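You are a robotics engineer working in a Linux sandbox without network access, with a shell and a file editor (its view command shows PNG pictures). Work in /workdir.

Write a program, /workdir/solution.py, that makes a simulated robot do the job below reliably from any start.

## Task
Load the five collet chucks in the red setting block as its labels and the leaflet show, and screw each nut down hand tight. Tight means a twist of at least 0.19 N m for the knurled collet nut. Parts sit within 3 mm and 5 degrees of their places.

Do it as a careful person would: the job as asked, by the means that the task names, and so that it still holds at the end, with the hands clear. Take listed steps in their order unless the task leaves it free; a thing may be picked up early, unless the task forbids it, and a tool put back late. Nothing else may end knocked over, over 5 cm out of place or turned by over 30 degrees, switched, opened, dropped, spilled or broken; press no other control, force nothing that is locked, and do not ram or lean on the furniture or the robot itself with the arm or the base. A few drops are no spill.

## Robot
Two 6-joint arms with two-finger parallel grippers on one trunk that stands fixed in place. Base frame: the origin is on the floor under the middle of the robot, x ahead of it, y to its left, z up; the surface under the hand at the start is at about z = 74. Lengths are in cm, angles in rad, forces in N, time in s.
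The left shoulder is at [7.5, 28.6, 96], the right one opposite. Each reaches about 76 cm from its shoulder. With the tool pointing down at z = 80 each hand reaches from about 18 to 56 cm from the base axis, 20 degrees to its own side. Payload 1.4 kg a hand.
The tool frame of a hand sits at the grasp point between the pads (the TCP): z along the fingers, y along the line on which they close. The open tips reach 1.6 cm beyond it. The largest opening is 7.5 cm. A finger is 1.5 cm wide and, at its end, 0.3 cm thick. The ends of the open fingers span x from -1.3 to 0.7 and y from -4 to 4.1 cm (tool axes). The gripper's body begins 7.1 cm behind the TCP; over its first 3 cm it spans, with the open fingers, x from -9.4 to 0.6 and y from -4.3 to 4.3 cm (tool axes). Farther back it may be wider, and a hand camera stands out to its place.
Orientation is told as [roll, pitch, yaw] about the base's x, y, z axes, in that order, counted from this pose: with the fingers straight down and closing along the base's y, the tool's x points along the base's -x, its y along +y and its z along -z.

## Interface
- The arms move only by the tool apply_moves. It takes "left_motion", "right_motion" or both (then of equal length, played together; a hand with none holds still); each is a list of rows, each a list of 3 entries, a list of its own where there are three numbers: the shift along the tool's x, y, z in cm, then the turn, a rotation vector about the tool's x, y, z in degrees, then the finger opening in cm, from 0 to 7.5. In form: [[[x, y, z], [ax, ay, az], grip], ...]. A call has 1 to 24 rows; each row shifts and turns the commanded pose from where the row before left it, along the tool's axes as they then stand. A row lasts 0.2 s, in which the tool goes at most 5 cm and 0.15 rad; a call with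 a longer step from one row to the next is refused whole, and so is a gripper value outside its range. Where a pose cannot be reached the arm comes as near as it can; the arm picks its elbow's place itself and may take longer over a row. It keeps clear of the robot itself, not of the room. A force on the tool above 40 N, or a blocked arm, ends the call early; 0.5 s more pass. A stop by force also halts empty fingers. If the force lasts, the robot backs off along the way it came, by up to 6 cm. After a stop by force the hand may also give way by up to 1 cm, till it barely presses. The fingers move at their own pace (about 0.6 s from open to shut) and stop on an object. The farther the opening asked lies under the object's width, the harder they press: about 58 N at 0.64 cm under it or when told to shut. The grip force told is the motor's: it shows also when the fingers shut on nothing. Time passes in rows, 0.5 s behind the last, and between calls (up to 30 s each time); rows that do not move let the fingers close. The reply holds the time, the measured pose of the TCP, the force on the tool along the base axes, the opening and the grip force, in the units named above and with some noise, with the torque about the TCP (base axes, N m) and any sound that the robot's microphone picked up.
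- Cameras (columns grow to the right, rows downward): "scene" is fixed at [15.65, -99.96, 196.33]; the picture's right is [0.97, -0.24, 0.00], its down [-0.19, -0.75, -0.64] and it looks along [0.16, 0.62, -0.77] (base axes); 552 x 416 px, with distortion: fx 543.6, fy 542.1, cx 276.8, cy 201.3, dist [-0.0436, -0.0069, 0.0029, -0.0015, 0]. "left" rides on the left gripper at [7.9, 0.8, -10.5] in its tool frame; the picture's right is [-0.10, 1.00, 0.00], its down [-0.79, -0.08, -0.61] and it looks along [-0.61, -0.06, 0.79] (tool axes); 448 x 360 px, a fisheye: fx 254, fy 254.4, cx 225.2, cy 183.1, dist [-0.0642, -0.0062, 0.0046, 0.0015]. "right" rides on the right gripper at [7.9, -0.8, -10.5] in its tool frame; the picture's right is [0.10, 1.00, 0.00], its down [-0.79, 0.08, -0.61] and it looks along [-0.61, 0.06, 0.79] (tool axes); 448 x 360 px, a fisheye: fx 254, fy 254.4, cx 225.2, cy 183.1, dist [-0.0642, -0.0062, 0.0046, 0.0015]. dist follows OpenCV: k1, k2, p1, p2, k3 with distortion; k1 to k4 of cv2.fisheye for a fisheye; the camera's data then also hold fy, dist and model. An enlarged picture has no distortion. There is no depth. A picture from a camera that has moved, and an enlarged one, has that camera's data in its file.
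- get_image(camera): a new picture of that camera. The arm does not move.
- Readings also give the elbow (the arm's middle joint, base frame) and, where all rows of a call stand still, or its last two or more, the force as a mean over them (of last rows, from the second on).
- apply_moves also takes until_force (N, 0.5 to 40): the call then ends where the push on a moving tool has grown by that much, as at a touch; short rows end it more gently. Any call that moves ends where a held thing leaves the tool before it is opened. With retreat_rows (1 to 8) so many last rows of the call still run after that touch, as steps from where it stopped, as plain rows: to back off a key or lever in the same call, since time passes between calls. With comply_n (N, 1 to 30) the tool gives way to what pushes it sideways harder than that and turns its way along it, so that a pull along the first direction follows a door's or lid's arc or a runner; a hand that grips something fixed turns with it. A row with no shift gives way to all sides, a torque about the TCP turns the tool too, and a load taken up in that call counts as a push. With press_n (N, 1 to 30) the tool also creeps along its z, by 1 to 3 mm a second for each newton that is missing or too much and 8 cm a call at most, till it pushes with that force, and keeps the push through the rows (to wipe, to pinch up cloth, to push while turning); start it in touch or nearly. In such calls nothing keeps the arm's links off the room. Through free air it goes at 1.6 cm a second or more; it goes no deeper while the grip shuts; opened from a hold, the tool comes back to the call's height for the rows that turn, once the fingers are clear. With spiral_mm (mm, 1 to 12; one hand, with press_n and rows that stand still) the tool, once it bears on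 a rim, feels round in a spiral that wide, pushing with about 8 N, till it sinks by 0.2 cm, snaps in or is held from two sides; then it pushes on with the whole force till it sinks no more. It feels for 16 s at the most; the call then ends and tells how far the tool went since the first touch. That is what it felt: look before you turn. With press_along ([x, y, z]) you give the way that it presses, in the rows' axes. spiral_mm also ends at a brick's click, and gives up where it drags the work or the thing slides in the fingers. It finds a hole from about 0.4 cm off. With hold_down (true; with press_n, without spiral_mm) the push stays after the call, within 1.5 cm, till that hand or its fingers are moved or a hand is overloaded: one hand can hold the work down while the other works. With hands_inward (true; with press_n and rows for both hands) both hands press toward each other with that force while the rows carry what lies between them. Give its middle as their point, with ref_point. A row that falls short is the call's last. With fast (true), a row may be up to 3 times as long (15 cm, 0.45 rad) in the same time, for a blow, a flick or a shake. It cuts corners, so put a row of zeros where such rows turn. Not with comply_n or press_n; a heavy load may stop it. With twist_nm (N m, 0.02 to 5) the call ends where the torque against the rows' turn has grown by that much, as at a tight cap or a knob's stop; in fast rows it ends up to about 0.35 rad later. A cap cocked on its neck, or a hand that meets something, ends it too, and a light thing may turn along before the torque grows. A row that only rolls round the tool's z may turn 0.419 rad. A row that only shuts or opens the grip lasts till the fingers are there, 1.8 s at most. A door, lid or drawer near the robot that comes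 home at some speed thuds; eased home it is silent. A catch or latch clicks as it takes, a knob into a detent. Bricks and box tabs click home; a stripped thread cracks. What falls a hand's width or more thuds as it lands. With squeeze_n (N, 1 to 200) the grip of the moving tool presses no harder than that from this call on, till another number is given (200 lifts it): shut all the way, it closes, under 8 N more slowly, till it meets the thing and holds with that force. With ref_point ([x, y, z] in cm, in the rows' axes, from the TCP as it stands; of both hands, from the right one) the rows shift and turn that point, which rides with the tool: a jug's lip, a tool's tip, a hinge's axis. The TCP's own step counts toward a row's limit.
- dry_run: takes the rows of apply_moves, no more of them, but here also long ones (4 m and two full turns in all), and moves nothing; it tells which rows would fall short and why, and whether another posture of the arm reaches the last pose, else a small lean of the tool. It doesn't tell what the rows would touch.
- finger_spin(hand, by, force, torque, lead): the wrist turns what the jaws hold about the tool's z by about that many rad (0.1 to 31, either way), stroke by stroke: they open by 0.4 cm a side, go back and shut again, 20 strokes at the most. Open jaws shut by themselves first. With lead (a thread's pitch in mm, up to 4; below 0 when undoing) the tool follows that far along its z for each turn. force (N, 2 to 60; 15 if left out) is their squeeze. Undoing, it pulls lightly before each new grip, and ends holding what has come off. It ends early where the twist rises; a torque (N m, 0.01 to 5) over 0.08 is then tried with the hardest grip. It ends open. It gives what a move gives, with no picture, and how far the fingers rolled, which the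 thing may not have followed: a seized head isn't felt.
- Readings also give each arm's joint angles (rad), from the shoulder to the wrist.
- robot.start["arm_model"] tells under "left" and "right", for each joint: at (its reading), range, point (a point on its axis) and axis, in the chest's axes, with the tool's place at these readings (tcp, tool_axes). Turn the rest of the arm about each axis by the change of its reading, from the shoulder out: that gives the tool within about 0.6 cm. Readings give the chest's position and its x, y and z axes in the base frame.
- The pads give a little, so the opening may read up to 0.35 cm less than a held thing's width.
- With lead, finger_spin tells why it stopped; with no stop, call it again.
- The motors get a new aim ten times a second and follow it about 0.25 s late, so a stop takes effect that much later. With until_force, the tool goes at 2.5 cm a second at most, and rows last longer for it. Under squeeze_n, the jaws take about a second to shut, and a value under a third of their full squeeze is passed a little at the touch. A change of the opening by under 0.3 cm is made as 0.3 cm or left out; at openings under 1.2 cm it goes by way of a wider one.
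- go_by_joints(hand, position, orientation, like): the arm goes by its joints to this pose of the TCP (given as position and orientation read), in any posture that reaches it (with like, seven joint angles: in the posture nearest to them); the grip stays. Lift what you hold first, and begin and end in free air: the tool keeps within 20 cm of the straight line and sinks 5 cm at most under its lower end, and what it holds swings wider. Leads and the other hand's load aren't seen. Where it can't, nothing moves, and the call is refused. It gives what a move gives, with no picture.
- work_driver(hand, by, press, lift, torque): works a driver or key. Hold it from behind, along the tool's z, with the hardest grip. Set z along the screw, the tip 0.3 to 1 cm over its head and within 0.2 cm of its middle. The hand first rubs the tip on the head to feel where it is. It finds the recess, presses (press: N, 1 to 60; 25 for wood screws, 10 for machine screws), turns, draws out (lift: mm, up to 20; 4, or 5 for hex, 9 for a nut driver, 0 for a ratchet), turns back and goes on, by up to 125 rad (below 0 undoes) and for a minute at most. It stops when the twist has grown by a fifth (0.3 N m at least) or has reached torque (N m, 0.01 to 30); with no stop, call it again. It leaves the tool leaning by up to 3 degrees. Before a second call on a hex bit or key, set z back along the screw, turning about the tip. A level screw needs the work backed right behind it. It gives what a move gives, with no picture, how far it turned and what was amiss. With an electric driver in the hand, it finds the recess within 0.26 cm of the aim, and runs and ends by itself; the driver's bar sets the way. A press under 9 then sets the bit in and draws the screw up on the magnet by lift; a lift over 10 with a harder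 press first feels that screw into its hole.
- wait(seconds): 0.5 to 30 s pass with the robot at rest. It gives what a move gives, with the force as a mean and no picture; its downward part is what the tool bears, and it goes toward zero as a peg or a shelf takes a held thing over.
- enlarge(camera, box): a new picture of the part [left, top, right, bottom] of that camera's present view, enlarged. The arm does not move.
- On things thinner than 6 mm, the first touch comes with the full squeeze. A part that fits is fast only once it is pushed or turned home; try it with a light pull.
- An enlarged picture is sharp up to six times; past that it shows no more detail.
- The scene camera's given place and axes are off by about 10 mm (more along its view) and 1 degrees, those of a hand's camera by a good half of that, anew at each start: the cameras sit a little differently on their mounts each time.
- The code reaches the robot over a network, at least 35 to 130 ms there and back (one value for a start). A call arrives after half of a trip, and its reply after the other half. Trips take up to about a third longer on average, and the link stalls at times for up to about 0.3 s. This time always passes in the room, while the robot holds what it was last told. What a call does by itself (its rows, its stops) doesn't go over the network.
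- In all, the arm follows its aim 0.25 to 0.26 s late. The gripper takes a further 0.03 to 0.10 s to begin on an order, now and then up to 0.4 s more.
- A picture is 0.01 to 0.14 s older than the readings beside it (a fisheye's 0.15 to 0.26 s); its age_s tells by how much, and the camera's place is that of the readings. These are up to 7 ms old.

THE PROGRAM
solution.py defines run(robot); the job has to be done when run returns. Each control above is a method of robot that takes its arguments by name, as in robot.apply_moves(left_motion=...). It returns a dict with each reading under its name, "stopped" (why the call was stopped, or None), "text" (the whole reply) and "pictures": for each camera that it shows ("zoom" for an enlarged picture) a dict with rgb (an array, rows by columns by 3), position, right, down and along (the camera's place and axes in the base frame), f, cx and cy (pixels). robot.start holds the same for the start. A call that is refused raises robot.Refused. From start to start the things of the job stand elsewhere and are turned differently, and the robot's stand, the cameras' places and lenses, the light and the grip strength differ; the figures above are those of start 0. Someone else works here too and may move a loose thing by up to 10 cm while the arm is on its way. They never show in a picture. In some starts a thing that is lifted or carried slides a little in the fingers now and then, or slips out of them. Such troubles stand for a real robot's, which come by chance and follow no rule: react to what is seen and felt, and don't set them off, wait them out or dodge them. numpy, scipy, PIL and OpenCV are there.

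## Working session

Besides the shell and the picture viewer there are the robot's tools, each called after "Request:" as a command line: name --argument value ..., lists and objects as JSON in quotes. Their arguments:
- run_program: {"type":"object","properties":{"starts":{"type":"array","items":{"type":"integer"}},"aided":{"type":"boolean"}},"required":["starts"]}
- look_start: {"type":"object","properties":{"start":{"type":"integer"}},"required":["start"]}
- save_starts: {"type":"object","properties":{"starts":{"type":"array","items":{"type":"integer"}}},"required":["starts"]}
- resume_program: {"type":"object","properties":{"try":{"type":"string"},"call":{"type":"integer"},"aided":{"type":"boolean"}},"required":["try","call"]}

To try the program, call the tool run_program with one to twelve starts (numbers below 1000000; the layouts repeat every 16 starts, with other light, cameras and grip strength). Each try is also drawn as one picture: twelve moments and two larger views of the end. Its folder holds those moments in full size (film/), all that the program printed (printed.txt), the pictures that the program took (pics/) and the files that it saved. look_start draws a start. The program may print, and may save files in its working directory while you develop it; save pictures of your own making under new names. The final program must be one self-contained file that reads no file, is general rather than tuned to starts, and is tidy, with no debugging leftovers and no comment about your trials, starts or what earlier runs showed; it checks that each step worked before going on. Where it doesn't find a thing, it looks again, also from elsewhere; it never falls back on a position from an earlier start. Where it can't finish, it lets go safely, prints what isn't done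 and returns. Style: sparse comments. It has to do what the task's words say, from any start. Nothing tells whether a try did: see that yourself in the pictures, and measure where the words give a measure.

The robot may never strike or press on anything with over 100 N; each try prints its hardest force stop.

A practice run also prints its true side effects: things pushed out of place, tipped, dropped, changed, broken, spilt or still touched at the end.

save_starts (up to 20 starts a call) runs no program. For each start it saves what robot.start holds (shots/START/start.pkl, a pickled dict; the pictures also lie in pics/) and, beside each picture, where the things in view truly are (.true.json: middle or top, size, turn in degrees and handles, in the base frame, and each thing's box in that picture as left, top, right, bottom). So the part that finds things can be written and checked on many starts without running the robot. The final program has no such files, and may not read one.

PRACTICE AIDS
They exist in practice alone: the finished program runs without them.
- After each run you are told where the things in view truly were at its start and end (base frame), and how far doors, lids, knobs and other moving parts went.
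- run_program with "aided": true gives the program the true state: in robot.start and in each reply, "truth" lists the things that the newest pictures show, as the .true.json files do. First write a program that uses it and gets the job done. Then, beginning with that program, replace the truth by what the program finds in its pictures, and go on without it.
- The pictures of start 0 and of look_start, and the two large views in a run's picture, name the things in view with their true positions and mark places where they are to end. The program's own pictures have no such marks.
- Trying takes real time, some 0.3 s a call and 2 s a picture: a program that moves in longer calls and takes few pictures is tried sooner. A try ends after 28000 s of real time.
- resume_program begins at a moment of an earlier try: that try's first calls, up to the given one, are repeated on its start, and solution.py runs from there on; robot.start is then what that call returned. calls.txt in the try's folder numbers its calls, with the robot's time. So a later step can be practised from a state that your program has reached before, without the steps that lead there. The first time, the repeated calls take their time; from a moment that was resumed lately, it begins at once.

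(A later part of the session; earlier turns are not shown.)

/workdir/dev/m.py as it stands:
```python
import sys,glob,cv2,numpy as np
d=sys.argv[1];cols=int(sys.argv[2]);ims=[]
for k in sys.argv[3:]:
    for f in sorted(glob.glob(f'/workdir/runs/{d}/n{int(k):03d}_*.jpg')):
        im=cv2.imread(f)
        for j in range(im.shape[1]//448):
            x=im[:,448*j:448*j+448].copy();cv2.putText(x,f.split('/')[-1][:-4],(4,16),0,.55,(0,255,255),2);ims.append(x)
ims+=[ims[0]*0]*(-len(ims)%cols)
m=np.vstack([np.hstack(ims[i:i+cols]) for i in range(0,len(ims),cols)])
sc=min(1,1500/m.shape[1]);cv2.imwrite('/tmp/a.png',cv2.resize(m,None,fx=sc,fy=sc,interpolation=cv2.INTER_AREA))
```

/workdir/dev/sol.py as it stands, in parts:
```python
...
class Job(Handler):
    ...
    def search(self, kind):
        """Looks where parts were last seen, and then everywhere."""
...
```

```bash
cd /workdir; grep -nE "locate|twist|surround|TROUBLE|call " runs/022_start71/log.txt | sed -n 1,75p | cut -c1-230
```

```text
28:[85 t126 r312 c29] n013_locate 0.67 0.64 [ 0.14 -0.01 -0.06] [-0.   -0.01  1.  ]
46:[121 t192 r439 c34] n021_locate 0.84 0.66 [-0.15  0.17  0.66] [0. 0. 1.]
47:[125 t204 r454 c35] n022_surround right 3.43 -120.00 0.74 [0.01 0.   0.09]
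48:[137 t231 r496 c35] twist 2.58 -120.00 -119.04 -0.16 [-2.2 -1.7  8.8] [ 0.1  -0.09  0.11] None
49:[142 t237 r507 c35] n023_locate 0.69 0.69 [ 0.06 -0.06  0.64] [-0.01  0.01  1.  ]
50:[144 t242 r513 c35] n024_surround right 3.43 -120.00 0.70 [ 0.12 -0.    0.08]
51:  call 153 apply_moves {'twist_nm': 0.35} -> stopped in row 23 (right hand): the torque grew by the amount asked; the commanded pose is now the measured one
52:[153 t261 r539 c35] twist 2.58 -120.00 -48.89 -0.18 [ 1.4 -0.3  0.3] [ 0.02 -0.02  0.01] stopped in row 23 (right hand): the torque grew by the amount asked; the commanded pose is now the measured one
53:[159 t266 r548 c35] n025_locate 0.74 0.73 [-0.07  0.    0.62] [0.02 0.03 1.  ]
54:[161 t269 r552 c36] n026_surround right 3.43 -120.00 0.56 [-0.17  0.01  0.14]
55:  call 171 apply_moves {'twist_nm': 0.35} -> stopped in row 11 (right hand): the torque grew by the amount asked; the commanded pose is now the measured one
56:[171 t286 r572 c36] twist 2.60 -120.00 -17.80 -0.28 [-5.5 -1.3  0.3] [ 0.09 -0.05  0.05] stopped in row 11 (right hand): the torque grew by the amount asked; the commanded pose is now the measured one
57:[177 t291 r582 c36] n027_locate 0.71 0.74 [ 0.01 -0.08  0.62] [0.01 0.04 1.  ]
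58:[179 t293 r586 c36] n028_surround right 3.43 -120.00 0.59 [-0.14  0.   -0.02]
59:  call 188 apply_moves {'twist_nm': 0.35} -> stopped in row 10 (right hand): the torque grew by the amount asked; the commanded pose is now the measured one
60:[188 t308 r605 c36] twist 2.58 -120.00 -17.14 -0.27 [-1.8 -0.4  0.4] [ 0.07 -0.01  0.03] stopped in row 10 (right hand): the torque grew by the amount asked; the commanded pose is now the measured one
61:[194 t313 r615 c37] n029_locate 0.68 0.76 [ 0.08 -0.15  0.62] [0.02 0.05 1.  ]
62:[196 t315 r618 c37] n030_surround right 3.43 -120.00 0.55 [-0.16  0.   -0.04]
63:  call 205 apply_moves {'twist_nm': 0.35} -> stopped in row 10 (right hand): the torque grew by the amount asked; the commanded pose is now the measured one
64:[205 t331 r636 c37] twist 2.58 -120.00 -17.16 -0.16 [-2.3 -0.8  0.5] [ 0.04 -0.05 -0.03] stopped in row 10 (right hand): the torque grew by the amount asked; the commanded pose is now the measured one
65:[211 t336 r646 c37] n031_locate 0.67 0.74 [ 0.02 -0.11  0.62] [0.01 0.05 1.  ]
66:[213 t338 r649 c37] n032_surround right 3.43 -120.00 0.52 [-0.13  0.01  0.05]
67:  call 222 apply_moves {'twist_nm': 0.35} -> stopped in row 10 (right hand): the torque grew by the amount asked; the commanded pose is now the measured one
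68:[222 t353 r667 c37] twist 2.60 -120.00 -16.89 -0.28 [-1.8 -1.3 -0.3] [ 0.   -0.04 -0.04] stopped in row 10 (right hand): the torque grew by the amount asked; the commanded pose is now the measured one
69:[228 t358 r677 c38] n033_locate 0.69 0.75 [ 0.01 -0.05  0.6 ] [0.02 0.03 1.  ]
70:[230 t360 r681 c38] n034_surround right 3.43 -120.00 0.53 [-0.19  0.01  0.08]
71:  call 239 apply_moves {'twist_nm': 0.35} -> stopped in row 10 (right hand): the torque grew by the amount asked; the commanded pose is now the measured one
72:[239 t375 r699 c38] twist 2.60 -120.00 -16.49 -0.23 [-5.3 -1.3  0.3] [ 0.   -0.02 -0.04] stopped in row 10 (right hand): the torque grew by the amount asked; the commanded pose is now the measured one
73:[243 t380 r706 c38] TROUBLE the chuck does not drop over the keys
75:[245 t380 r709 c38] n035_locate 0.71 0.74 [ 0.09 -0.1   0.61] [0.01 0.05 1.  ]
76:[247 t383 r712 c38] n036_surround right 3.43 -120.00 0.50 [-0.13  0.01  0.01]
77:  call 257 apply_moves {'twist_nm': 0.35} -> stopped in row 11 (right hand): the torque grew by the amount asked; the commanded pose is now the measured one
78:[257 t399 r732 c38] twist 2.60 -120.00 -17.90 -0.24 [-5.2 -1.1  0.1] [ 0.01  0.02 -0.04] stopped in row 11 (right hand): the torque grew by the amount asked; the commanded pose is now the measured one
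79:[263 t405 r741 c39] n037_locate 0.66 0.76 [ 0.02 -0.07  0.61] [0.02 0.04 1.  ]
80:[265 t407 r744 c39] n038_surround right 3.43 -120.00 0.53 [-0.23  0.01  0.04]
81:  call 272 apply_moves {'twist_nm': 0.35} -> stopped in row 11 (right hand): the torque grew by the amount asked; the commanded pose is now the measured one
82:[272 t419 r759 c39] twist 2.60 -120.00 -17.45 -0.23 [-6.8 -1.9 -0.7] [-0.03 -0.01 -0.06] stopped in row 11 (right hand): the torque grew by the amount asked; the commanded pose is now the measured one
83:[278 t424 r769 c39] n039_locate 0.68 0.75 [ 0.01 -0.08  0.59] [0.02 0.04 1.  ]
84:[280 t426 r773 c39] n040_surround right 3.43 -120.00 0.53 [-0.21  0.01  0.12]
85:  call 287 apply_moves {'twist_nm': 0.35} -> stopped in row 10 (right hand): the torque grew by the amount asked; the commanded pose is now the measured one
86:[287 t440 r790 c39] twist 2.60 -120.00 -17.04 -0.25 [-6.5 -1.9  0.5] [ 0.08 -0.05 -0.07] stopped in row 10 (right hand): the torque grew by the amount asked; the commanded pose is now the measured one
87:[293 t445 r800 c40] n041_locate 0.69 0.76 [ 0.06 -0.1   0.6 ] [0.01 0.04 1.  ]
88:[295 t447 r804 c40] n042_surround right 3.43 -120.00 0.49 [-0.28  0.01 -0.08]
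89:  call 305 apply_moves {'twist_nm': 0.35} -> stopped in row 10 (right hand): the torque grew by the amount asked; the commanded pose is now the measured one
90:[305 t463 r824 c40] twist 2.58 -120.00 -16.24 -0.20 [-7.  -2.1  0.9] [ 0.12 -0.08  0.  ] stopped in row 10 (right hand): the torque grew by the amount asked; the commanded pose is now the measured one
91:[311 t468 r835 c40] n043_locate 0.74 0.72 [ 0.05 -0.1   0.6 ] [0.02 0.04 1.  ]
92:[313 t470 r839 c40] n044_surround right 3.43 -120.00 0.50 [-0.16  0.01  0.05]
93:  call 321 apply_moves {'twist_nm': 0.35} -> stopped in row 10 (right hand): the torque grew by the amount asked; the commanded pose is now the measured one
94:[321 t485 r860 c40] twist 2.58 -120.00 -16.77 -0.21 [-3.6 -0.3 -0.3] [-0.04 -0.01 -0.08] stopped in row 10 (right hand): the torque grew by the amount asked; the commanded pose is now the measured one
95:[327 t490 r870 c41] n045_locate 0.71 0.76 [ 0.01 -0.07  0.6 ] [0.02 0.04 1.  ]
96:[329 t492 r873 c41] n046_surround right 3.43 -120.00 0.48 [-0.27  0.01  0.01]
97:  call 339 apply_moves {'twist_nm': 0.35} -> stopped in row 11 (right hand): the torque grew by the amount asked; the commanded pose is now the measured one
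98:[339 t508 r893 c41] twist 2.60 -120.00 -17.24 -0.31 [-7.6 -2.2 -1.1] [ 0.05 -0.09 -0.04] stopped in row 11 (right hand): the torque grew by the amount asked; the commanded pose is now the measured one
99:[345 t514 r905 c41] n047_locate 0.72 0.75 [ 0.01 -0.05  0.6 ] [0.02 0.03 1.  ]
100:[347 t516 r909 c41] n048_surround right 3.43 -120.00 0.51 [-0.18  0.01  0.15]
101:  call 356 apply_moves {'twist_nm': 0.35} -> stopped in row 10 (right hand): the torque grew by the amount asked; the commanded pose is now the measured one
102:[356 t531 r928 c41] twist 2.58 -120.00 -17.45 -0.18 [-1.7  0.4 -0.1] [ 0.06 -0.01  0.06] stopped in row 10 (right hand): the torque grew by the amount asked; the commanded pose is now the measured one
103:[360 t536 r935 c41] TROUBLE the chuck does not drop over the keys
105:[362 t536 r939 c42] n049_locate 0.69 0.77 [ 0.05 -0.12  0.62] [0.02 0.04 1.  ]
106:[364 t538 r943 c42] n050_surround right 4.51 -108.00 0.51 [-0.18  0.   -0.01]
107:  call 373 apply_moves {'twist_nm': 0.35} -> stopped in row 10 (right hand): the torque grew by the amount asked; the commanded pose is now the measured one
108:[373 t554 r969 c42] twist 2.58 -108.00 -16.91 -0.23 [-0.6 -0.9  0.7] [ 0.14 -0.06  0.06] stopped in row 10 (right hand): the torque grew by the amount asked; the commanded pose is now the measured one
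109:[379 t560 r980 c42] n051_locate 0.73 0.73 [-0.01 -0.01  0.62] [0.01 0.04 1.  ]
110:[381 t562 r985 c42] n052_surround right 4.52 -120.00 0.55 [-0.14  0.01  0.04]
111:  call 391 apply_moves {'twist_nm': 0.35} -> stopped in row 11 (right hand): the torque grew by the amount asked; the commanded pose is now the measured one
112:[391 t578 r1009 c42] twist 2.58 -120.00 -16.82 -0.26 [-8.3 -1.8 -0.2] [ 0.12 -0.12 -0.01] stopped in row 11 (right hand): the torque grew by the amount asked; the commanded pose is now the measured one
113:[397 t583 r1019 c43] n053_locate 0.72 0.73 [ 0.   -0.06  0.62] [0.02 0.04 1.  ]
114:[399 t585 r1023 c43] n054_surround right 4.19 -120.00 0.51 [-0.19  0.   -0.09]
115:  call 409 apply_moves {'twist_nm': 0.35} -> stopped in row 10 (right hand): the torque grew by the amount asked; the commanded pose is now the measured one
116:[409 t601 r1044 c43] twist 2.60 -120.00 -16.50 -0.29 [-5.4 -1.7 -1.1] [ 0.   -0.02 -0.04] stopped in row 10 (right hand): the torque grew by the amount asked; the commanded pose is now the measured one
117:[415 t607 r1055 c43] n055_locate 0.71 0.74 [ 0.05 -0.11  0.62] [0.01 0.04 1.  ]
118:[417 t609 r1059 c43] n056_surround right 4.46 -108.00 0.55 [-0.12  0.01  0.01]
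119:  call 426 apply_moves {'twist_nm': 0.35} -> stopped in row 10 (right hand): the torque grew by the amount asked; the commanded pose is now the measured one
120:[426 t624 r1078 c43] twist 2.58 -108.00 -16.87 -0.22 [-4.1 -1.1 -0.6] [ 0.08 -0.04 -0.01] stopped in row 10 (right hand): the torque grew by the amount asked; the commanded pose is now the measured one
121:[432 t629 r1088 c44] n057_locate 0.76 0.73 [0.  0.  0.6] [0.02 0.03 1.  ]
```

```bash
cd /workdir/dev; cat src/10_arm.py src/50_body.py src/65_hands.py
```

```text
# ---------------------------------------------------------------- arm model

UPPER, FORE, WRIST, BEND = 26.4, 25.214, 7.407, 0.2405
TIP = np.array([4.4, 0.0, 16.62])
LOW = np.array([-2.5, -1.53, BEND + 0.2, -1.535, -1.535, -2.059])
HIGH = np.array([2.5, 2.05, 3.05, 1.535, 1.535, 2.059])
PLAY = np.radians([0.125, 0, 0, 0, 0.055, 0.027])
SAG = np.radians([0, 0.053, 0.045, 0.62, 1.15, 0])
YIELD = np.radians([0.9, 0.85, 1.03, 6.3, 6.9, 7.4])
LEAN = nudge(np.array([0, 0, 0.2, 0, -0.013, 0]))
MASSES = (1.25, 0.85, 0.45, 0.35, 0.5)


class Arm:
    """Kinematics of one arm, and what has been learnt about the errors of its readings."""

    def __init__(self, name, start):
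        self.name, self.side = name, 1 if name == "left" else -1
        self.given_root = frame(pos=(6.0, 30.0 * self.side, 96.0))
        self.root = self.given_root @ LEAN
        self.offsets, self.play, self.sag = np.zeros(6), np.zeros(6), SAG.copy()
        self.read = self.pose_in(start)
        self.given_mount = inverse(self.read) @ camera_pose(start["pictures"][name])
        self.mount = self.given_mount.copy()
        self.joints = self.joints_read(self.read)
        self.width, self.grip = start[name + "_width"], 7.5
        self.load, self.hold, self.first_hold, self.pivot, self.slant = None, frame(), frame(), np.zeros(3), 0.0
        self.weight, self.lever = 0.0, np.zeros(3)
        self.aim = self.joints

    def pose_in(self, reply):
        rot = Rotation.from_euler("xyz", reply[self.name + "_orientation"]).as_matrix()
        return frame(rot @ DOWN, reply[self.name + "_position"])

    def chain(self, q):
        """Points on the six joints, their axes and the tool's pose."""
        q0, q1, q2, q3, q4, q5 = np.moveaxis(q, -1, 0)
        yaw = self.root[:3, :3] @ about(Z, q0)
        out, side, up = np.moveaxis(yaw, -1, 0)

        def link(pitch):
            return np.sin(pitch)[..., None] * out + np.cos(pitch)[..., None] * up

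        p1 = self.root[:3, 3] + 2 * out
        p2 = p1 + UPPER * link(q1)
        p3 = p2 + FORE * link(q1 + q2 - BEND)
        p4 = p3 + WRIST * link(q1 + q2 + q3)
        wrist = yaw @ about(Y, q1 + q2 + q3)
        rot = wrist @ about(X, -q4) @ about(Z, q5)
        points = np.stack([p1 - 2 * out, p1, p2, p3, p4, p4], -2)
        axes = np.stack([up, side, side, side, -wrist[..., 0], rot[..., 2]], -2)
        return points, axes, frame(rot, p4 + rot @ TIP)

    def forward(self, q):
        return self.chain(q)[2]

    def inverse(self, pose):
        """Joint angles for a pose, and their least distance from a limit (below 0: out of reach)."""
        pose = inverse(self.root) @ pose
        rot = pose[..., :3, :3]
        w = pose[..., :3, 3] - rot @ TIP
        q0 = heading(w)
        m = about(Z, -q0) @ rot
        q4 = np.arcsin(np.clip(m[..., 1, 2], -1, 1))
        pitch = np.arctan2(m[..., 0, 2], m[..., 2, 2]) % (2 * np.pi)
        r = norm(w[..., :2]) - 2 - WRIST * np.sin(pitch)
        z = w[..., 2] - WRIST * np.cos(pitch)
        c = (r * r + z * z - UPPER ** 2 - FORE ** 2) / (2 * UPPER * FORE)
        elbow = np.arccos(np.clip(c, -1, 1))
        q1 = np.arctan2(r, z) - np.arctan2(FORE * np.sin(elbow), UPPER + FORE * np.cos(elbow))
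        q = np.stack([q0, q1, elbow + BEND, pitch - q1 - elbow - BEND, q4, np.arctan2(m[..., 1, 0], m[..., 1, 1])], -1)
        return q, self.room(q)

    def joints_read(self, pose):
        return self.inverse(self.root @ inverse(self.given_root) @ pose)[0]

    def room(self, q):
        """The least distance from a limit; the wrist also keeps off the first joint's axis."""
        pitches = np.cumsum(q[..., 1:4], -1) - [0, BEND, 0]
        out = 2 + np.sin(pitches) @ [UPPER, FORE, WRIST]
        return np.minimum(np.minimum(q - self.offsets - LOW, HIGH + self.offsets - q).min(-1), (out - 5) / 10)

    def torques(self, q):
        p, axes, tool = self.chain(q)
        centres = [(p[..., k, :] + p[..., k + 1, :]) / 2 for k in (1, 2, 3)]
        centres += [p[..., 4, :] + d * tool[..., :3, 2] for d in (3, 8)]
        total = np.zeros(np.shape(q))
        for k, (centre, mass) in enumerate(zip(centres, MASSES)):
            moment = (np.cross(centre[..., None, :] - p, -0.0981 * mass * Z) * axes).sum(-1)
            total[..., :k + 2] += moment[..., :k + 2]
        return total

    def leverage(self, q):
        """Joint torques for each newton that hangs from the point lever of the tool."""
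        p, axes, tool = self.chain(q)
        return (np.cross(carry(tool, [self.lever]) - p, -0.01 * Z) * axes).sum(-1)

    def bias(self, q):
        return self.offsets + self.sag * (self.torques(q) + (self.weight and self.weight * self.leverage(q)))

    def follow(self, q):
        self.play = np.clip(self.play - (q - self.joints), -PLAY, PLAY)
        self.joints = q

    def true_joints(self, q=None, play=None):
        q, play = (self.joints, self.play) if q is None else (q, play)
        return q + self.bias(q) + play

    @property
    def tool(self):
        return self.forward(self.true_joints())

    def camera(self, q=None, play=None):
        return self.forward(self.true_joints(q, play)) @ self.mount

    def commands(self, q, weight, fresh):
        """Commands that take the soft joints through these true angles, and the readings that go with them.

        The weight borne changes to this one on the way. With fresh, what the last command was off by fades out.
        """
        t = np.linspace(0, 1, len(q))[:, None]
        borne = self.leverage(q) * (self.weight + t * (weight - self.weight))
        readings = q - self.offsets - self.sag * (self.torques(q) + borne) - self.play
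        aims = readings - YIELD * borne
        return aims + (self.aim - aims[0]) * (1 - fresh * t), readings

    def assume_free(self):
        self.aim = self.joints - YIELD * self.weight * self.leverage(self.joints)


# ---------------------------------------------------------------- moving and looking

WIDE = (76, 0, 374, 230)


class Body:
    """The robot's controls, in terms of true poses."""

    def __init__(self, robot):
        self.robot, self.reply = robot, robot.start
        self.arms = [Arm(name, robot.start) for name in ("left", "right")]
        self.lens = {arm: robot.start["pictures"][arm.name] for arm in self.arms}

    def other(self, arm):
        return self.arms[arm is self.arms[0]]

    def take(self, reply):
        self.reply = reply
        for arm in self.arms:
            arm.read = arm.pose_in(reply)
            arm.follow(arm.joints_read(arm.read))
            arm.width = reply[arm.name + "_width"]
        return reply

    def wait(self, seconds=0.5):
        return self.take(self.robot.wait(seconds=seconds))

    @staticmethod
    def paced(arm, way, speed, weight, fresh, count=None):
        """Commands and likely readings, one a row, along a list of true joint angles; it starts and ends gently."""
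        q = np.vstack([arm.true_joints()] + list(way))
        q = np.vstack([np.linspace(a, b, 8, endpoint=False) for a, b in zip(q[:-1], q[1:])] + [q[-1:]])
        aims, readings = arm.commands(q, arm.weight if weight is None else weight, fresh)
        tools = arm.forward(aims)
        along = np.r_[0, np.cumsum(row_lengths(tools[:-1], tools[1:]) / np.repeat(np.broadcast_to(speed, len(way)), 8) + 1e-7)]
        count = count or int(np.ceil(along[-1] + (1.5 if along[-1] > 0.5 else 0)))
        steps = np.ones(count)
        steps[[0, -1]] = 0.4 if count > 2 else 1
        at = np.cumsum(steps) / steps.sum() * along[-1]
        rows = np.stack([np.interp(at, along, column) for column in np.hstack([aims, readings]).T], -1)
        return rows[:, :6], rows[:, 6:]

    def drive(self, ways, speed=0.95, weight=None, fresh=False, **options):
        """Runs the arms through lists of true joint angles; gives the reason if it was stopped."""
        count = max(len(self.paced(arm, way, speed, weight, fresh)[0]) for arm, way in ways.items())
        aims, readings = {}, {}
        for arm, way in ways.items():
            aims[arm], readings[arm] = self.paced(arm, way, speed, weight, fresh, count)
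            arm.weight = arm.weight if weight is None else weight
        for part in (slice(first, first + 24) for first in range(0, count, 24)):
            rows = {}
            for arm, q in aims.items():
                poses, arm.aim = arm.forward(np.vstack([arm.aim, q[part]])), q[part][-1]
                rows[arm.name + "_motion"] = [[m[:3, 3].tolist(), np.degrees(turn_vector(m[:3, :3])).tolist(), arm.grip]
                                              for m in inverse(poses[:-1]) @ poses[1:]]
            reply = self.robot.apply_moves(**rows, **options)
            stopped = reply["stopped"] or "out of reach" in reply["text"] and "out of reach"
            for arm in readings if not stopped else ():
                for q in readings[arm][part][:-2]:
                    arm.follow(q)
            self.take(reply)
            if stopped:
                for arm in aims:
                    arm.weight = max(arm.weight, 0.0)
                    arm.assume_free()
                return stopped
        return None

    def set_grip(self, arm, width, **options):
        arm.grip = float(np.clip(width, 0, 7.5))
        return self.take(self.robot.apply_moves(**{arm.name + "_motion": [[[0, 0, 0], [0, 0, 0], arm.grip]]}, **options))

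    def look(self, arm, box=WIDE):
        return View(self.robot.enlarge(camera=arm.name, box=list(box))["pictures"]["zoom"], arm)

    def look_at(self, arm, points, margin=1.0):
        """The sharpest picture that shows these points with a margin round them."""
        lens, c = self.lens[arm], carry(inverse(arm.camera()), np.reshape(points, (-1, 3)))
        flat, pad = c[:, :2] / np.maximum(c[:, 2:], 1), margin / max(c[:, 2].min(), 1)
        low, high = flat.min(0) - pad, flat.max(0) + pad
        middle, half = (low + high) / 2, max((high - low).max() / 2, 0.15)
        size = np.array(lens["rgb"].shape[1::-1])
        aim = np.clip(fisheye_pixels(lens, np.r_[middle, 1.0]), 12, size - 12)
        box = None
        for reach in np.linspace(8, 190, 92):
            box = np.r_[np.maximum(aim - reach, 0), np.minimum(aim + reach, size)]
            corners = np.array([box[[i, j]] for i in (0, 2) for j in (1, 3)])
            spans = cv2.fisheye.undistortPoints(
                corners[None], np.array([[lens["f"], 0, lens["cx"]], [0, lens["fy"], lens["cy"]], [0, 0, 1]]),
                np.asarray(lens["dist"], float))[0]
            got = np.ptp(spans, axis=0).max() / 2
            if got >= half + abs((spans.min(0) + spans.max(0)) / 2 - middle).max():
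                break
        return self.look(arm, np.round(box).astype(int).tolist())


# ---------------------------------------------------------------- safe moves and close looks

class Hands(Body):
    """Moves that keep clear of the things that are known."""

    def __init__(self, robot):
        super().__init__(robot)
        self.things = []

    def note(self, *what):
        pass

    def resting(self, *but):
        return [t for t in self.things if t not in but and all(t is not arm.load for arm in self.arms)]

    def take(self, reply):
        super().take(reply)
        for arm in self.arms:
            if arm.load:
                arm.load.pose = arm.tool @ arm.hold
        return reply

    def balls(self, arm):
        more = [part_balls(arm.load, arm.hold)] if arm.load else [hand_balls(arm.grip)] * int(abs(arm.grip - arm.width) > 0.5)
        return np.vstack([hand_balls(arm.width)] + more)

    def in_the_way(self, arm):
        other = self.other(arm)
        return self.resting() + [TRUNK] + arm_things(other) + [other.load] * bool(other.load)

    def travel(self, arm, q, margin=2.5, keep_off=()):
        """Goes to these joint angles if there is a free way; with a heavy load it pauses at the top of the way."""
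        found = route(arm, q, self.balls(arm), self.in_the_way(arm) + list(keep_off), margin)
        if found is None:
            return False
        arm.assume_free()
        way, speeds = found
        top = arm.forward(way)[:, 2, 3].argmax() + 1 if arm.weight else 0
        for leg in (slice(top), slice(top, None)):
            stopped = len(way[leg]) and self.drive({arm: way[leg]}, speeds[leg] * (0.55 if arm.weight else 1))
            if stopped:
                raise Trouble(stopped)
        return True

    def park(self, arm):
        return any(self.travel(arm, own_side(arm, PARK), margin) for margin in (2.5, 2.5, 1.0, 0.3))

    def go(self, arm, tool, later=()):
        """Goes to this pose of the tool; the other arm makes way if it has to, for that pose or for later ones."""
        q = arm.inverse(np.array([tool, *later]))[0]
        near = clearance(*arm_balls(arm, q, self.balls(arm)), arm_things(self.other(arm)), 4.0, 0).min() < 3.0
        wide = 3.8 if arm.weight else 2.5
        if near or not self.travel(arm, q[0], wide):
            self.park(self.other(arm))
            if not any(self.travel(arm, q[0], margin) for margin in (wide, 2.0, 1.2, 1.2, 0.5)):
                raise Trouble("no free way")

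    def slide(self, arm, pose, speed=0.2, **options):
        """A straight move of the tool."""
        q, room = arm.inverse(blend(arm.tool, pose, int(2 * row_lengths(arm.tool, pose)) + 1))
        stopped = "out of reach" if room.min() < min(arm.room(arm.true_joints()), 0) - 0.03 else self.drive({arm: q}, speed, **options)
        if stopped:
            raise Trouble(stopped)

    def settle(self, arm, pose, within=0.12, speed=0.2, tries=3):
        """Goes to a pose and makes up for what the soft joints fall short."""
        for _ in range(tries):
            self.slide(arm, pose, speed)
            off = gap(pose, arm.tool)
            if norm(off[:3]) < within and norm(off[3:]) < within / 5:
                break

    def look(self, arm, box=WIDE):
        view, other = super().look(arm, box), self.other(arm)
        view.fingers += arm_things(other)
        return view

    def watch(self, arm, spots, unlike=(), keep_off=(), **wishes):
        """Brings an arm's camera to where it sees these spots."""
        things = self.in_the_way(arm) + list(keep_off)
        blockers = [t for t in self.in_the_way(arm) if t.distance(np.asarray(spots)).min() > 0.1]
        options = vantage(arm, spots, things, blockers, unlike, **wishes)
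        for q in options:
            if norm(q - arm.true_joints()) < 1e-3 or self.travel(arm, q, keep_off=keep_off):
                self.note("watch", [], [], norm(arm.camera()[:3, 3] - np.mean(spots, axis=0)), np.degrees(np.arcsin(unit(arm.camera()[:3, 3] - np.mean(spots, axis=0))[2])))
                return True
        self.note("NOWATCH", [], [], len(options), arm, np.mean(spots, axis=0))
        return False
```

```bash
cd /workdir; grep -n "def engage" -A32 keep/src_ctx7/80_job.py; grep -n "def slot_yaw" -A30 keep/src_ctx7/*.py | cut -d- -f3- | head -40; sed -n 121,150p runs/022_start71/log.txt | tail -5 | cut -c1-200;  grep -nE "locate|twist|surround|TROUBLE" runs/022_start71/log.txt | sed -n 125,160p | cut -c1-170; cd dev; python3 m.py 022_start71 2 21 25 27 29
```

```text
158:    def engage(self, station):
159-        """Turns a chuck until its slots drop over the keys."""
160-        chuck, seat = station.parts["chuck"], station.seat("chuck")
161-        for attempt in range(6):
162-            arm = min(self.arms, key=lambda a: norm(a.tool[:3, 3] - chuck.middle))
163-            height, views = self.locate(chuck, seat, (0, 0.85))
164-            if height is None:
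165-                raise self.gone(station, chuck)
166-            if height < 0.35:
167-                chuck.pose = seat.pose()
168-                return
169-            chuck.pose = seat.pose(0.85)
170-            if max(unit(view.eye - chuck.middle)[2] for view in views) < 0.85 and self.watch(arm, ring(chuck.foot, 2.1, [9.3]), steep=1.4, far=18):
171-                views = [self.look_at(arm, chuck.corners)]
172-                fit(chuck, views, leeway(0), 0.45, 0.25, self.things)
173-            off = wrap(heading(seat.place[:3, 0]) - slot_yaw(chuck, views, self.things), np.pi)
174-            self.note("slot", views, [], np.degrees(off))
175-            arm, foot, stroke = self.surround(chuck, off + np.copysign(0.22 + 0.12 * attempt, off), chuck)
176-            width = arm.grip
177-            self.twist(arm, foot, stroke, 0.35, lambda t: min(8 * t, 1) * 0.6, 0.25, 15)
178-            self.let_go(arm, width)
179-        raise Trouble("the chuck does not drop over the keys")
180-
181-    def tighten(self, station):
182-        """Screws a nut down until the torque stops two strokes in a row."""
183-        nut, seat = station.parts["nut"], station.seat("nut")
184-        height, _ = self.locate(nut, seat, (0, -0.3, -NUT_TRAVEL, 0.3))
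185-        if height is None:
186-            station.turned = 0.0
187-            raise self.gone(station, nut)
188-        nut.pose = seat.pose(max(min(height, 0) - 0.1, -NUT_TRAVEL))
189-        arm, foot, stroke = self.surround(nut, -2.5, seat.holder)
190-        start, width, stops = arm.tool, arm.grip, 0
keep/src_ctx7/40_find.py:411:def slot_yaw(chuck, views, blockers):
    """The heading of the slots in an upright chuck's flange: there its top differs from its usual colour."""
    yaws, radii = np.radians(np.arange(360)), np.array([1.85, 1.95, 2.05, 2.15])
    points = chuck.foot + 9.1 * Z + radii[:, None, None] * about(Z, yaws)[..., 0]
    odd = np.zeros(points.shape[:2])
    for view in views:
        uv, scale = view.project(points), view.f / norm(chuck.middle - view.eye)
        seen = view.inside(uv) & ~hidden(points.reshape(-1, 3) + 0.1 * Z, view.eye, blockers + view.fingers).reshape(odd.shape)
        if seen.mean() > 0.2:
            colours = sample(toned(view, 0.04 * scale), uv)
            unlike = np.minimum(norm(colours - np.median(colours[seen], axis=0)) / 25, 1)
            odd += (unlike - 0.45) * seen * min(scale / 25, 1) * unit(view.eye - chuck.middle)[2] ** 2
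    inside = abs(radii[:, None, None] * np.sin(yaws[:180, None] - yaws)) < 0.8
    return yaws[(inside * odd[:, None]).sum((0, 2)).argmax()]


[530 t771 r1285 c47] twist 2.58 -120.00 -17.01 -0.24 [-6.8 -2.  -0.7] [ 0.07 -0.09 -0.06] stopped in row 11 (right hand): the torque grew by the amount asked; the commanded pose is now the measured on
[536 t776 r1296 c47] n069_locate 0.72 0.74 [ 0.01 -0.07  0.61] [0.02 0.04 1.  ]
[539 t785 r1305 c48] n070_surround left 5.09 -96.00 0.51 [ 0.06 -0.29  0.16]
  call 548 apply_moves {'twist_nm': 0.35} -> stopped in row 4 (left hand): the torque grew by the amount asked; the commanded pose is now the measured one
[548 t798 r1323 c48] twist 2.58 -96.00 -2.76 -0.22 [-0.7  1.4 -0.6] [-0.06 -0.04  0.01] stopped in row 4 (left hand): the torque grew by the amount asked; the commanded pose is now the measured one
173:[641 t925 r1547 c50] n081_locate 0.78 0.72 [ 0.01 -0.02  0.62] [0.02 0.04 1.  ]
174:[643 t928 r1550 c51] n082_surround right 5.40 -120.00 0.53 [-0.13  0.02  0.24]
175:  call 653 apply_moves {'twist_nm': 0.35} -> stopped in row 11 (right hand): the torque grew by the amount asked; the commanded pose is now the measured one
176:[653 t944 r1575 c51] twist 2.60 -120.00 -18.26 -0.20 [-5.3 -2.  -1. ] [ 0.   -0.05 -0.02] stopped in row 11 (right hand): the torque grew by the amount asked; the com
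177:[659 t949 r1591 c51] n083_locate 0.68 0.75 [ 0.01 -0.13  0.64] [0.02 0.04 1.  ]
178:[661 t951 r1596 c51] n084_surround right 5.04 -120.00 0.52 [-0.16  0.01  0.16]
179:  call 669 apply_moves {'twist_nm': 0.35} -> stopped in row 10 (right hand): the torque grew by the amount asked; the commanded pose is now the measured one
180:[669 t966 r1615 c51] twist 2.58 -120.00 -16.96 -0.27 [-1.2 -0.8  0. ] [ 0.06 -0.07 -0.03] stopped in row 10 (right hand): the torque grew by the amount asked; the com
181:[675 t971 r1631 c51] n085_locate 0.66 0.75 [ 0.07 -0.14  0.62] [0.02 0.04 1.  ]
182:[677 t974 r1636 c52] n086_surround right 5.99 -108.00 0.52 [-0.11  0.01  0.01]
183:  call 684 apply_moves {'twist_nm': 0.35} -> stopped in row 11 (right hand): the torque grew by the amount asked; the commanded pose is now the measured one
184:[684 t987 r1662 c52] twist 2.60 -108.00 -18.10 -0.25 [-5.9 -1.6  0.7] [ 0.05 -0.08 -0.02] stopped in row 11 (right hand): the torque grew by the amount asked; the com
185:[690 t992 r1678 c52] n087_locate 0.73 0.73 [ 0.07 -0.03  0.61] [0.01 0.04 1.  ]
186:[692 t994 r1684 c52] n088_surround right 5.84 -120.00 0.52 [-0.17  0.01  0.04]
187:  call 702 apply_moves {'twist_nm': 0.35} -> stopped in row 11 (right hand): the torque grew by the amount asked; the commanded pose is now the measured one
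188:[702 t1010 r1703 c52] twist 2.60 -120.00 -17.47 -0.26 [-7.7 -1.5 -0.1] [ 0.05 -0.11 -0.05] stopped in row 11 (right hand): the torque grew by the amount asked; the co
189:[708 t1016 r1718 c53] n089_locate 0.68 0.77 [ 0.09 -0.14  0.63] [0.02 0.05 1.  ]
190:[711 t1024 r1735 c53] n090_surround left 6.11 -96.00 0.48 [ 0.04 -0.26  0.05]
191:  call 718 apply_moves {'twist_nm': 0.35} -> stopped in row 4 (left hand): the torque grew by the amount asked; the commanded pose is now the measured one
192:[718 t1036 r1760 c53] twist 2.58 -96.00 -3.72 -0.18 [-5.5  5.4  0.9] [-0.09  0.   -0.08] stopped in row 4 (left hand): the torque grew by the amount asked; the comman
193:[722 t1042 r1773 c53] TROUBLE the chuck does not drop over the keys
195:[724 t1042 r1778 c53] n091_locate 0.80 0.66 [-0.13  0.01  0.65] [0.02 0.02 1.  ]
196:[727 t1050 r1792 c53] n092_surround right 6.19 -120.00 0.58 [-0.28  0.02  0.1 ]
197:  call 734 apply_moves {'twist_nm': 0.35} -> stopped in row 10 (right hand): the torque grew by the amount asked; the commanded pose is now the measured one
198:[734 t1063 r1806 c53] twist 2.60 -120.00 -16.75 -0.24 [-5.1 -2.3  0.2] [ 0.02 -0.05  0.  ] stopped in row 10 (right hand): the torque grew by the amount asked; the co
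199:[740 t1068 r1815 c54] n093_locate 0.71 0.74 [ 0.07 -0.09  0.61] [0.01 0.04 1.  ]
200:[742 t1071 r1818 c54] n094_surround right 5.87 -108.00 0.55 [-0.17  0.02  0.07]
201:  call 751 apply_moves {'twist_nm': 0.35} -> stopped in row 11 (right hand): the torque grew by the amount asked; the commanded pose is now the measured one
202:[751 t1086 r1842 c54] twist 2.58 -108.00 -17.68 -0.28 [-6.9 -1.5  0.4] [ 0.08 -0.06  0.05] stopped in row 11 (right hand): the torque grew by the amount asked; the co
203:[757 t1091 r1858 c54] n095_locate 0.75 0.72 [ 0.06 -0.05  0.63] [0.01 0.04 1.  ]
204:[759 t1093 r1863 c54] n096_surround right 6.21 -120.00 0.56 [-0.13  0.01  0.03]
205:  call 769 apply_moves {'twist_nm': 0.35} -> stopped in row 11 (right hand): the torque grew by the amount asked; the commanded pose is now the measured one
206:[769 t1110 r1882 c54] twist 2.60 -120.00 -17.79 -0.35 [-5.8 -2.1 -0.2] [ 0.08 -0.01  0.08] stopped in row 11 (right hand): the torque grew by the amount asked; the co
207:[775 t1116 r1899 c55] n097_locate 0.72 0.74 [ 0.04 -0.1   0.62] [0.02 0.04 1.  ]
208:[777 t1118 r1904 c55] n098_surround right 6.27 -108.00 0.54 [-0.08  0.01  0.03]
209:  call 785 apply_moves {'twist_nm': 0.35} -> stopped in row 11 (right hand): the torque grew by the amount asked; the commanded pose is now the measured one
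```

View /tmp/a.png

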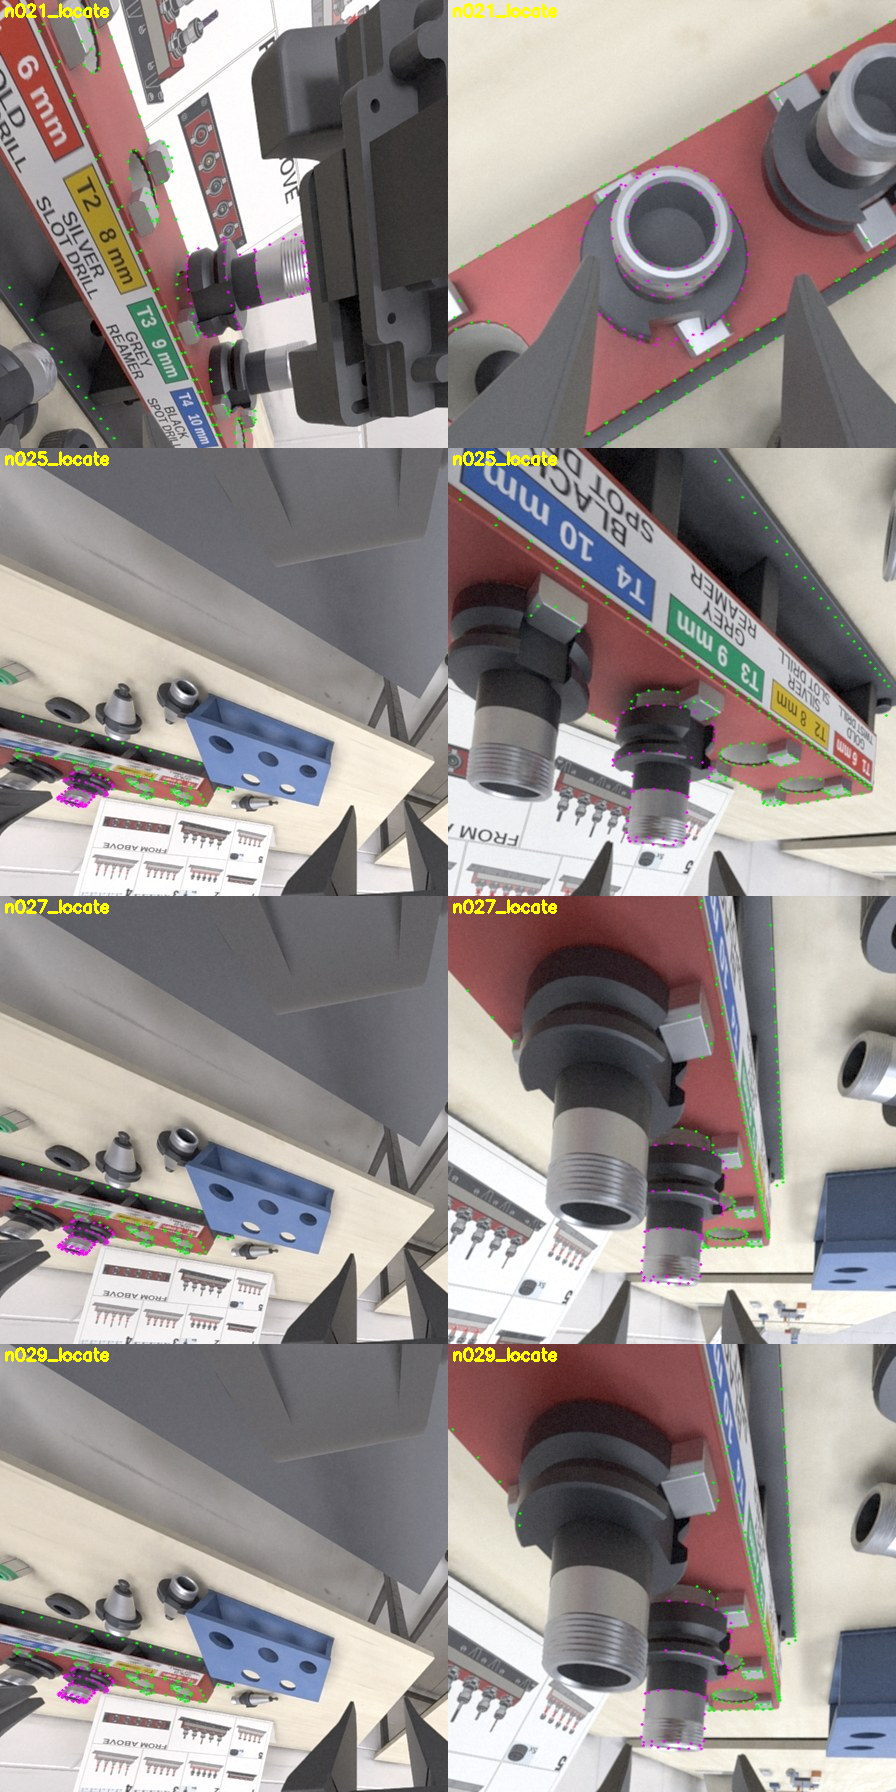

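```bash
cd /workdir; cat > dev/q.py <<'E'
import re,sys,glob
for s in [62,63,64,65,69,72,75,67,73,66,68,71]:
    out=[];on=False
    for l in open(f'/workdir/runs/022_start{s}/log.txt'):
        if ' MOVE ' in l:
            on='MOVE chuck' in l
            if on: out.append('\n   '+l.split(']')[0]+'] ')
        if not on: continue
        m=re.search(r'n(\d+)_locate (\S+) (\S+) \[(.*?)\] \[(.*?)\]',l)
        if m:
            v=list(map(float,m[4].split())); a=list(map(float,m[5].split()))
            out.append(f"L{m[1]}({m[3]},h{v[2]:.2f},t{(a[0]**2+a[1]**2)**.5:.2f})")
        m=re.search(r'surround (\w+)',l)
        if m: out.append(m[1][0])
        m=re.search(r'twist (\S+) (\S+) (\S+) (\S+)',l)
        if m: out.append(f"{float(m[3]):.0f}{'!' if 'stopped' in l else ''}dz{m[4]}")
    t=' '.join(out)
    print(s,'\n'.join(x[:420] for x in t.split('\n')))
E
python3 dev/q.py
```

```text
62 
   [37 t39 r163 c27]  L008(0.83,h0.69,t0.00) l -42!dz-0.08 L010(0.63,h0.59,t0.04) l -10!dz-0.13 L012(0.62,h0.58,t0.05) l -8!dz-0.14 L014(0.61,h0.59,t0.03) l -7!dz-0.09 L016(0.70,h-0.03,t0.01) 
   [138 t213 r435 c31]  L024(0.83,h0.68,t0.00) l -118dz-0.93 L026(0.62,h-0.14,t0.01) 
   [188 t303 r581 c37]  L038(0.62,h0.08,t0.02) 
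   [228 t357 r670 c39]  L046(0.69,h0.89,t0.01) r -119dz-0.07 L048(0.64,h0.64,t0.00) r -47!dz-0.78 L050(0.62,h0.47,t0.02) r -12!dz0.04 L052(0.74,h-0.03,t0.01) 
   [316 t497 r885 c42]  L060(0.54,h0.58,t0.03) l -10!dz-1.00 L062(0.65,h0.04,t0.01)
63 
   [37 t38 r157 c26]  L008(0.74,h0.66,t0.00) l -54!dz-0.35 L010(0.71,h0.65,t0.01) l -56!dz-0.35 L012(0.69,h0.69,t0.00) r -108dz-0.09 L014(0.70,h0.72,t0.02) l -56!dz-0.39 L016(0.69,h0.68,t0.01) r -13!dz-0.90 L018(0.71,h-0.09,t0.01) 
   [158 t263 r502 c31]  L026(0.74,h0.71,t0.00) l -20!dz-0.27 L028(0.67,h0.44,t0.04) l -10!dz-0.39 L030(0.58,h0.48,t0.03) l -7!dz-0.31 L032(0.58,h0.47,t0.02) l -9!dz-0.28 L034(0.60,h0.39,t0.03) l -10!dz-0.27 L036(0.57,h0.46,t0.02) l -9!dz-0.28 L038(0.55,h0.48,t0.03) l -9!dz-0.31 L040(0.52,h0.41,t0.02) l -9!dz-0.25 L042(0.57,h0.35,t0.01) l -7!dz-0.28 L044(0.58,h0.47,t0.02) l -9!dz-0.26 L046(0.56,h0.33,t0.01) 
   [352 t504 r872 c37]  L056(0.71,h0.89,t0.01) r -27!dz-0.93 L058(0.78,h-0.09,t0.01) 
   [404 t574 r993 c40]  L066(0.60,h0.73,t0.00) r -101!dz-0.92 L068(0.59,h0.19,t0.01) 
   [453 t656 r1145 c43]  
   [475 t690 r1196 c44]  L078(0.68,h-0.12,t0.00)
64 
   [37 t38 r162 c25]  L008(0.62,h0.66,t0.02) r -143dz-0.89 L010(0.66,h-0.15,t0.01) 
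   [86 t141 r320 c27]  L018(0.75,h0.87,t0.02) r -165dz-0.96 L020(0.76,h0.17,t0.00) 
   [135 t227 r461 c29]  
   [164 t280 r557 c34]  L031(0.77,h0.67,t0.00) r -131dz-0.07 L033(0.64,h0.87,t0.01) r -22!dz-0.83 L035(0.74,h-0.15,t0.00) 
   [231 t388 r713 c37]  
   [251 t420 r754 c37]  L045(0.63,h-0.13,t0.01) 
   [286 t470 r849 c41]  L053(0.64,h0.67,t0.01) l -81!dz-1.06 L055(0.53,h-0.15,t0.01)
65 
   [37 t39 r192 c27]  L010(0.66,h0.64,t0.01) l -65!dz-0.95 L012(0.82,h0.15,t0.01) 
   [92 t146 r362 c30]  L020(0.69,h0.65,t0.01) l -44!dz-0.08 L022(0.64,h0.69,t0.04) l -8!dz-0.16 L024(0.76,h-0.15,t0.00) 
   [157 t240 r512 c36]  
   [180 t275 r560 c40]  
   [198 t300 r595 c41]  L037(0.75,h0.71,t0.01) r -25!dz-0.84 L039(0.73,h-0.01,t0.01) 
   [248 t377 r708 c46]  
   [256 t389 r727 c49]  
   [280 t428 r779 c50]  L051(0.76,h-0.02,t0.02) 
   [312 t476 r850 c51]  
   [332 t513 r905 c52]  L061(0.70,h0.80,t0.02) l -155dz-0.78 L063(0.69,h-0.06,t0.01)
69 
   [59 t95 r262 c28]  L009(0.74,h0.83,t0.01) r -42!dz-1.04 L011(0.77,h-0.13,t0.00) 
   [110 t176 r403 c33]  L021(0.58,h0.71,t0.03) l -87!dz-0.82 L023(0.67,h-0.17,t0.02) 
   [166 t262 r561 c36]  
   [188 t295 r605 c37]  L033(0.73,h0.75,t0.01) l -96!dz-0.92 L035(0.74,h-0.04,t0.01) 
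   [242 t372 r727 c40]  L043(0.64,h0.77,t0.02) r -73!dz-1.01 L045(0.77,h0.07,t0.02) 
   [303 t480 r891 c45]  
   [324 t516 r947 c46]  L055(0.66,h0.04,t0.00)
72 
   [87 t148 r297 c37] 
75 
   [53 t84 r234 c25]  L010(0.81,h-0.14,t0.00) 
   [81 t123 r303 c27]  L018(0.62,h0.59,t0.03) r -10!dz-0.77 L020(0.78,h-0.07,t0.00) 
   [128 t192 r421 c30]  L028(0.75,h0.70,t0.01) l -72!dz-0.79 L030(0.71,h-0.01,t0.01) 
   [178 t264 r548 c33]  L038(0.68,h0.65,t0.01) r -165dz-0.00 L040(0.74,h0.80,t0.01) r -165dz-0.73 L042(0.72,h-0.06,t0.00) 
   [242 t383 r736 c35]  
   [261 t413 r775 c36]  L054(0.69,h0.64,t0.01) r -147!dz-0.77 L056(0.81,h0.03,t0.00)
67 
   [43 t76 r217 c27]  L009(0.67,h0.78,t0.01) l -115!dz-1.27 L011(0.78,h-0.18,t0.02) 
   [93 t157 r360 c30]  L019(0.69,h0.59,t0.01) l -131dz-1.02 L021(0.66,h-0.08,t0.01) 
   [142 t242 r501 c34]  
   [177 t317 r632 c41]  L034(0.59,h0.80,t0.01) r -143dz-0.14 L036(0.73,h0.77,t0.02) r -36!dz0.01 L038(0.72,h0.60,t0.03) r -2!dz0.03 L040(0.72,h0.62,t0.05) r -2!dz-0.00 L042(0.72,h0.63,t0.06) r -3!dz-0.05 L044(0.68,h0.62,t0.05) r -2!dz-0.03 L046(0.71,h0.63,t0.04) r -2!dz0.01 L048(0.69,h0.61,t0.06) r -1!dz-0.03 L050(0.66,h0.63,t0.05) r -2!dz-0.02 L052(0.73,h0.61,t0.06) r -5!dz-0.01 L054(0.71,h0.60,t0.06) r -2!dz0.01 L0
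   [972 t1310 r2242 c66]  
   [980 t1325 r2263 c70]  L136(0.67,h0.74,t0.00) r -84!dz-1.03 L138(0.82,h0.19,t0.02) 
   [1032 t1418 r2434 c76]  
   [1051 t1450 r2490 c77]  L148(0.65,h0.01,t0.01)
73 
   [61 t99 r227 c29]  L013(0.81,h0.63,t0.01) r -14!dz-0.83 L015(0.78,h-0.10,t0.01) 
   [115 t177 r358 c32]  
   [134 t202 r409 c33]  L025(0.72,h-0.16,t0.00) 
   [170 t247 r487 c35]  L035(0.80,h-0.12,t0.01) 
   [207 t300 r595 c41]  
   [227 t332 r641 c41]  L047(0.72,h0.72,t0.01) l -108dz-0.02 L049(0.75,h0.64,t0.01) l -41!dz-0.98 L051(0.80,h-0.03,t0.00) 
   [301 t460 r841 c53]  L061(0.78,h0.65,t0.01) l -85!dz-1.07 L063(0.80,h-0.13,t0.02)
66 
   [57 t93 r231 c28]  L011(0.71,h0.77,t0.01) r -119dz-0.05 L013(0.65,h0.70,t0.02) r -41!dz-0.99 L015(0.78,h-0.07,t0.00) 
   [124 t197 r403 c31]  L023(0.70,h0.64,t0.01) l -108dz-0.30 L025(0.63,h0.68,t0.01) l -108dz-0.12 L027(0.75,h0.67,t0.01) l -56!dz-0.19 L029(0.76,h0.64,t0.01) l -73!dz-1.08 L031(0.80,h-0.18,t0.01) 
   [224 t370 r660 c35]  L046(0.72,h-0.16,t0.01) 
   [275 t440 r780 c40]  L054(0.65,h0.72,t0.01) r -131dz-0.13 L056(0.65,h0.68,t0.04) r -11!dz-0.86 L058(0.73,h0.03,t0.01) 
   [345 t552 r961 c43]  
   [366 t583 r1010 c44]  L068(0.74,h0.03,t0.01)
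68 
   [88 t153 r318 c34]  
   [205 t377 r692 c51]  L027(0.63,h0.68,t0.01) l -55!dz-0.45 L029(0.68,h0.62,t0.00) l -50!dz-0.41 L031(0.70,h0.57,t0.03) l -14!dz-0.29 L033(0.62,h0.60,t0.05) l -14!dz-0.42 L035(0.68,h0.55,t0.04) l -13!dz-0.35 L037(0.79,h-0.11,t0.00) 
   [327 t560 r971 c57]  
   [346 t590 r1019 c58]  L047(0.59,h0.88,t0.01) l -132dz-0.09 L049(0.67,h0.73,t0.02) l -43!dz-0.35 L051(0.55,h0.50,t0.03) l -9!dz-0.26 L053(0.53,h0.26,t0.01) 
   [428 t731 r1268 c69]  
   [449 t768 r1323 c70]  L063(0.52,h0.77,t0.02) r -131dz-0.14 L065(0.64,h0.74,t0.03) r -41!dz-0.84 L067(0.60,h0.02,t0.02) 
   [514 t876 r1518 c73]  
   [588 t992 r1753 c82]  
   [612 t1030 r1818 c84]  L081(0.61,h0.76,t0.01) r -120dz-0.06 L083(0.61,h0.59,t0.01) r -41!dz-0.91 L085(0.63,h0.46,t0.02) r -12!dz-0.11 L087(0.79,h-0.03,t0.01) 
   [699 t1172 r2109 c89]  
   [721 t1200 r2151 c90]  L099(0.63,h0.08,t0.01)
71 
   [43 t72 r199 c27]  L013(0.64,h-0.06,t0.01) 
   [85 t126 r313 c30]  L021(0.66,h0.66,t0.00) r -119dz-0.16 L023(0.69,h0.64,t0.01) r -49!dz-0.18 L025(0.73,h0.62,t0.04) r -18!dz-0.28 L027(0.74,h0.62,t0.04) r -17!dz-0.27 L029(0.76,h0.62,t0.05) r -17!dz-0.16 L031(0.74,h0.62,t0.05) r -17!dz-0.28 L033(0.75,h0.60,t0.04) r -16!dz-0.23 L035(0.74,h0.61,t0.05) r -18!dz-0.24 L037(0.76,h0.61,t0.04) r -17!dz-0.23 L039(0.75,h0.59,t0.04) r -17!dz-0.25 L041(0.76,h0.60,t0.04) r -1
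   [858 t1256 r2150 c58]  
   [881 t1294 r2211 c59]  L117(0.57,h0.64,t0.00) l -108dz-0.16 L119(0.66,h0.70,t0.03) l -43!dz-1.01 L121(0.70,h-0.05,t0.01) 
   [950 t1411 r2407 c65]  
   [972 t1450 r2465 c66]  L131(0.65,h0.74,t0.01) l -119dz-0.13 L133(0.74,h0.66,t0.01) l -118dz-0.85 L135(0.73,h-0.11,t0.01) 
   [1042 t1577 r2700 c69]  
   [1062 t1607 r2733 c70]  L147(0.59,h0.74,t0.00) r -74!dz-0.96 L149(0.77,h-0.06,t0.01)
```

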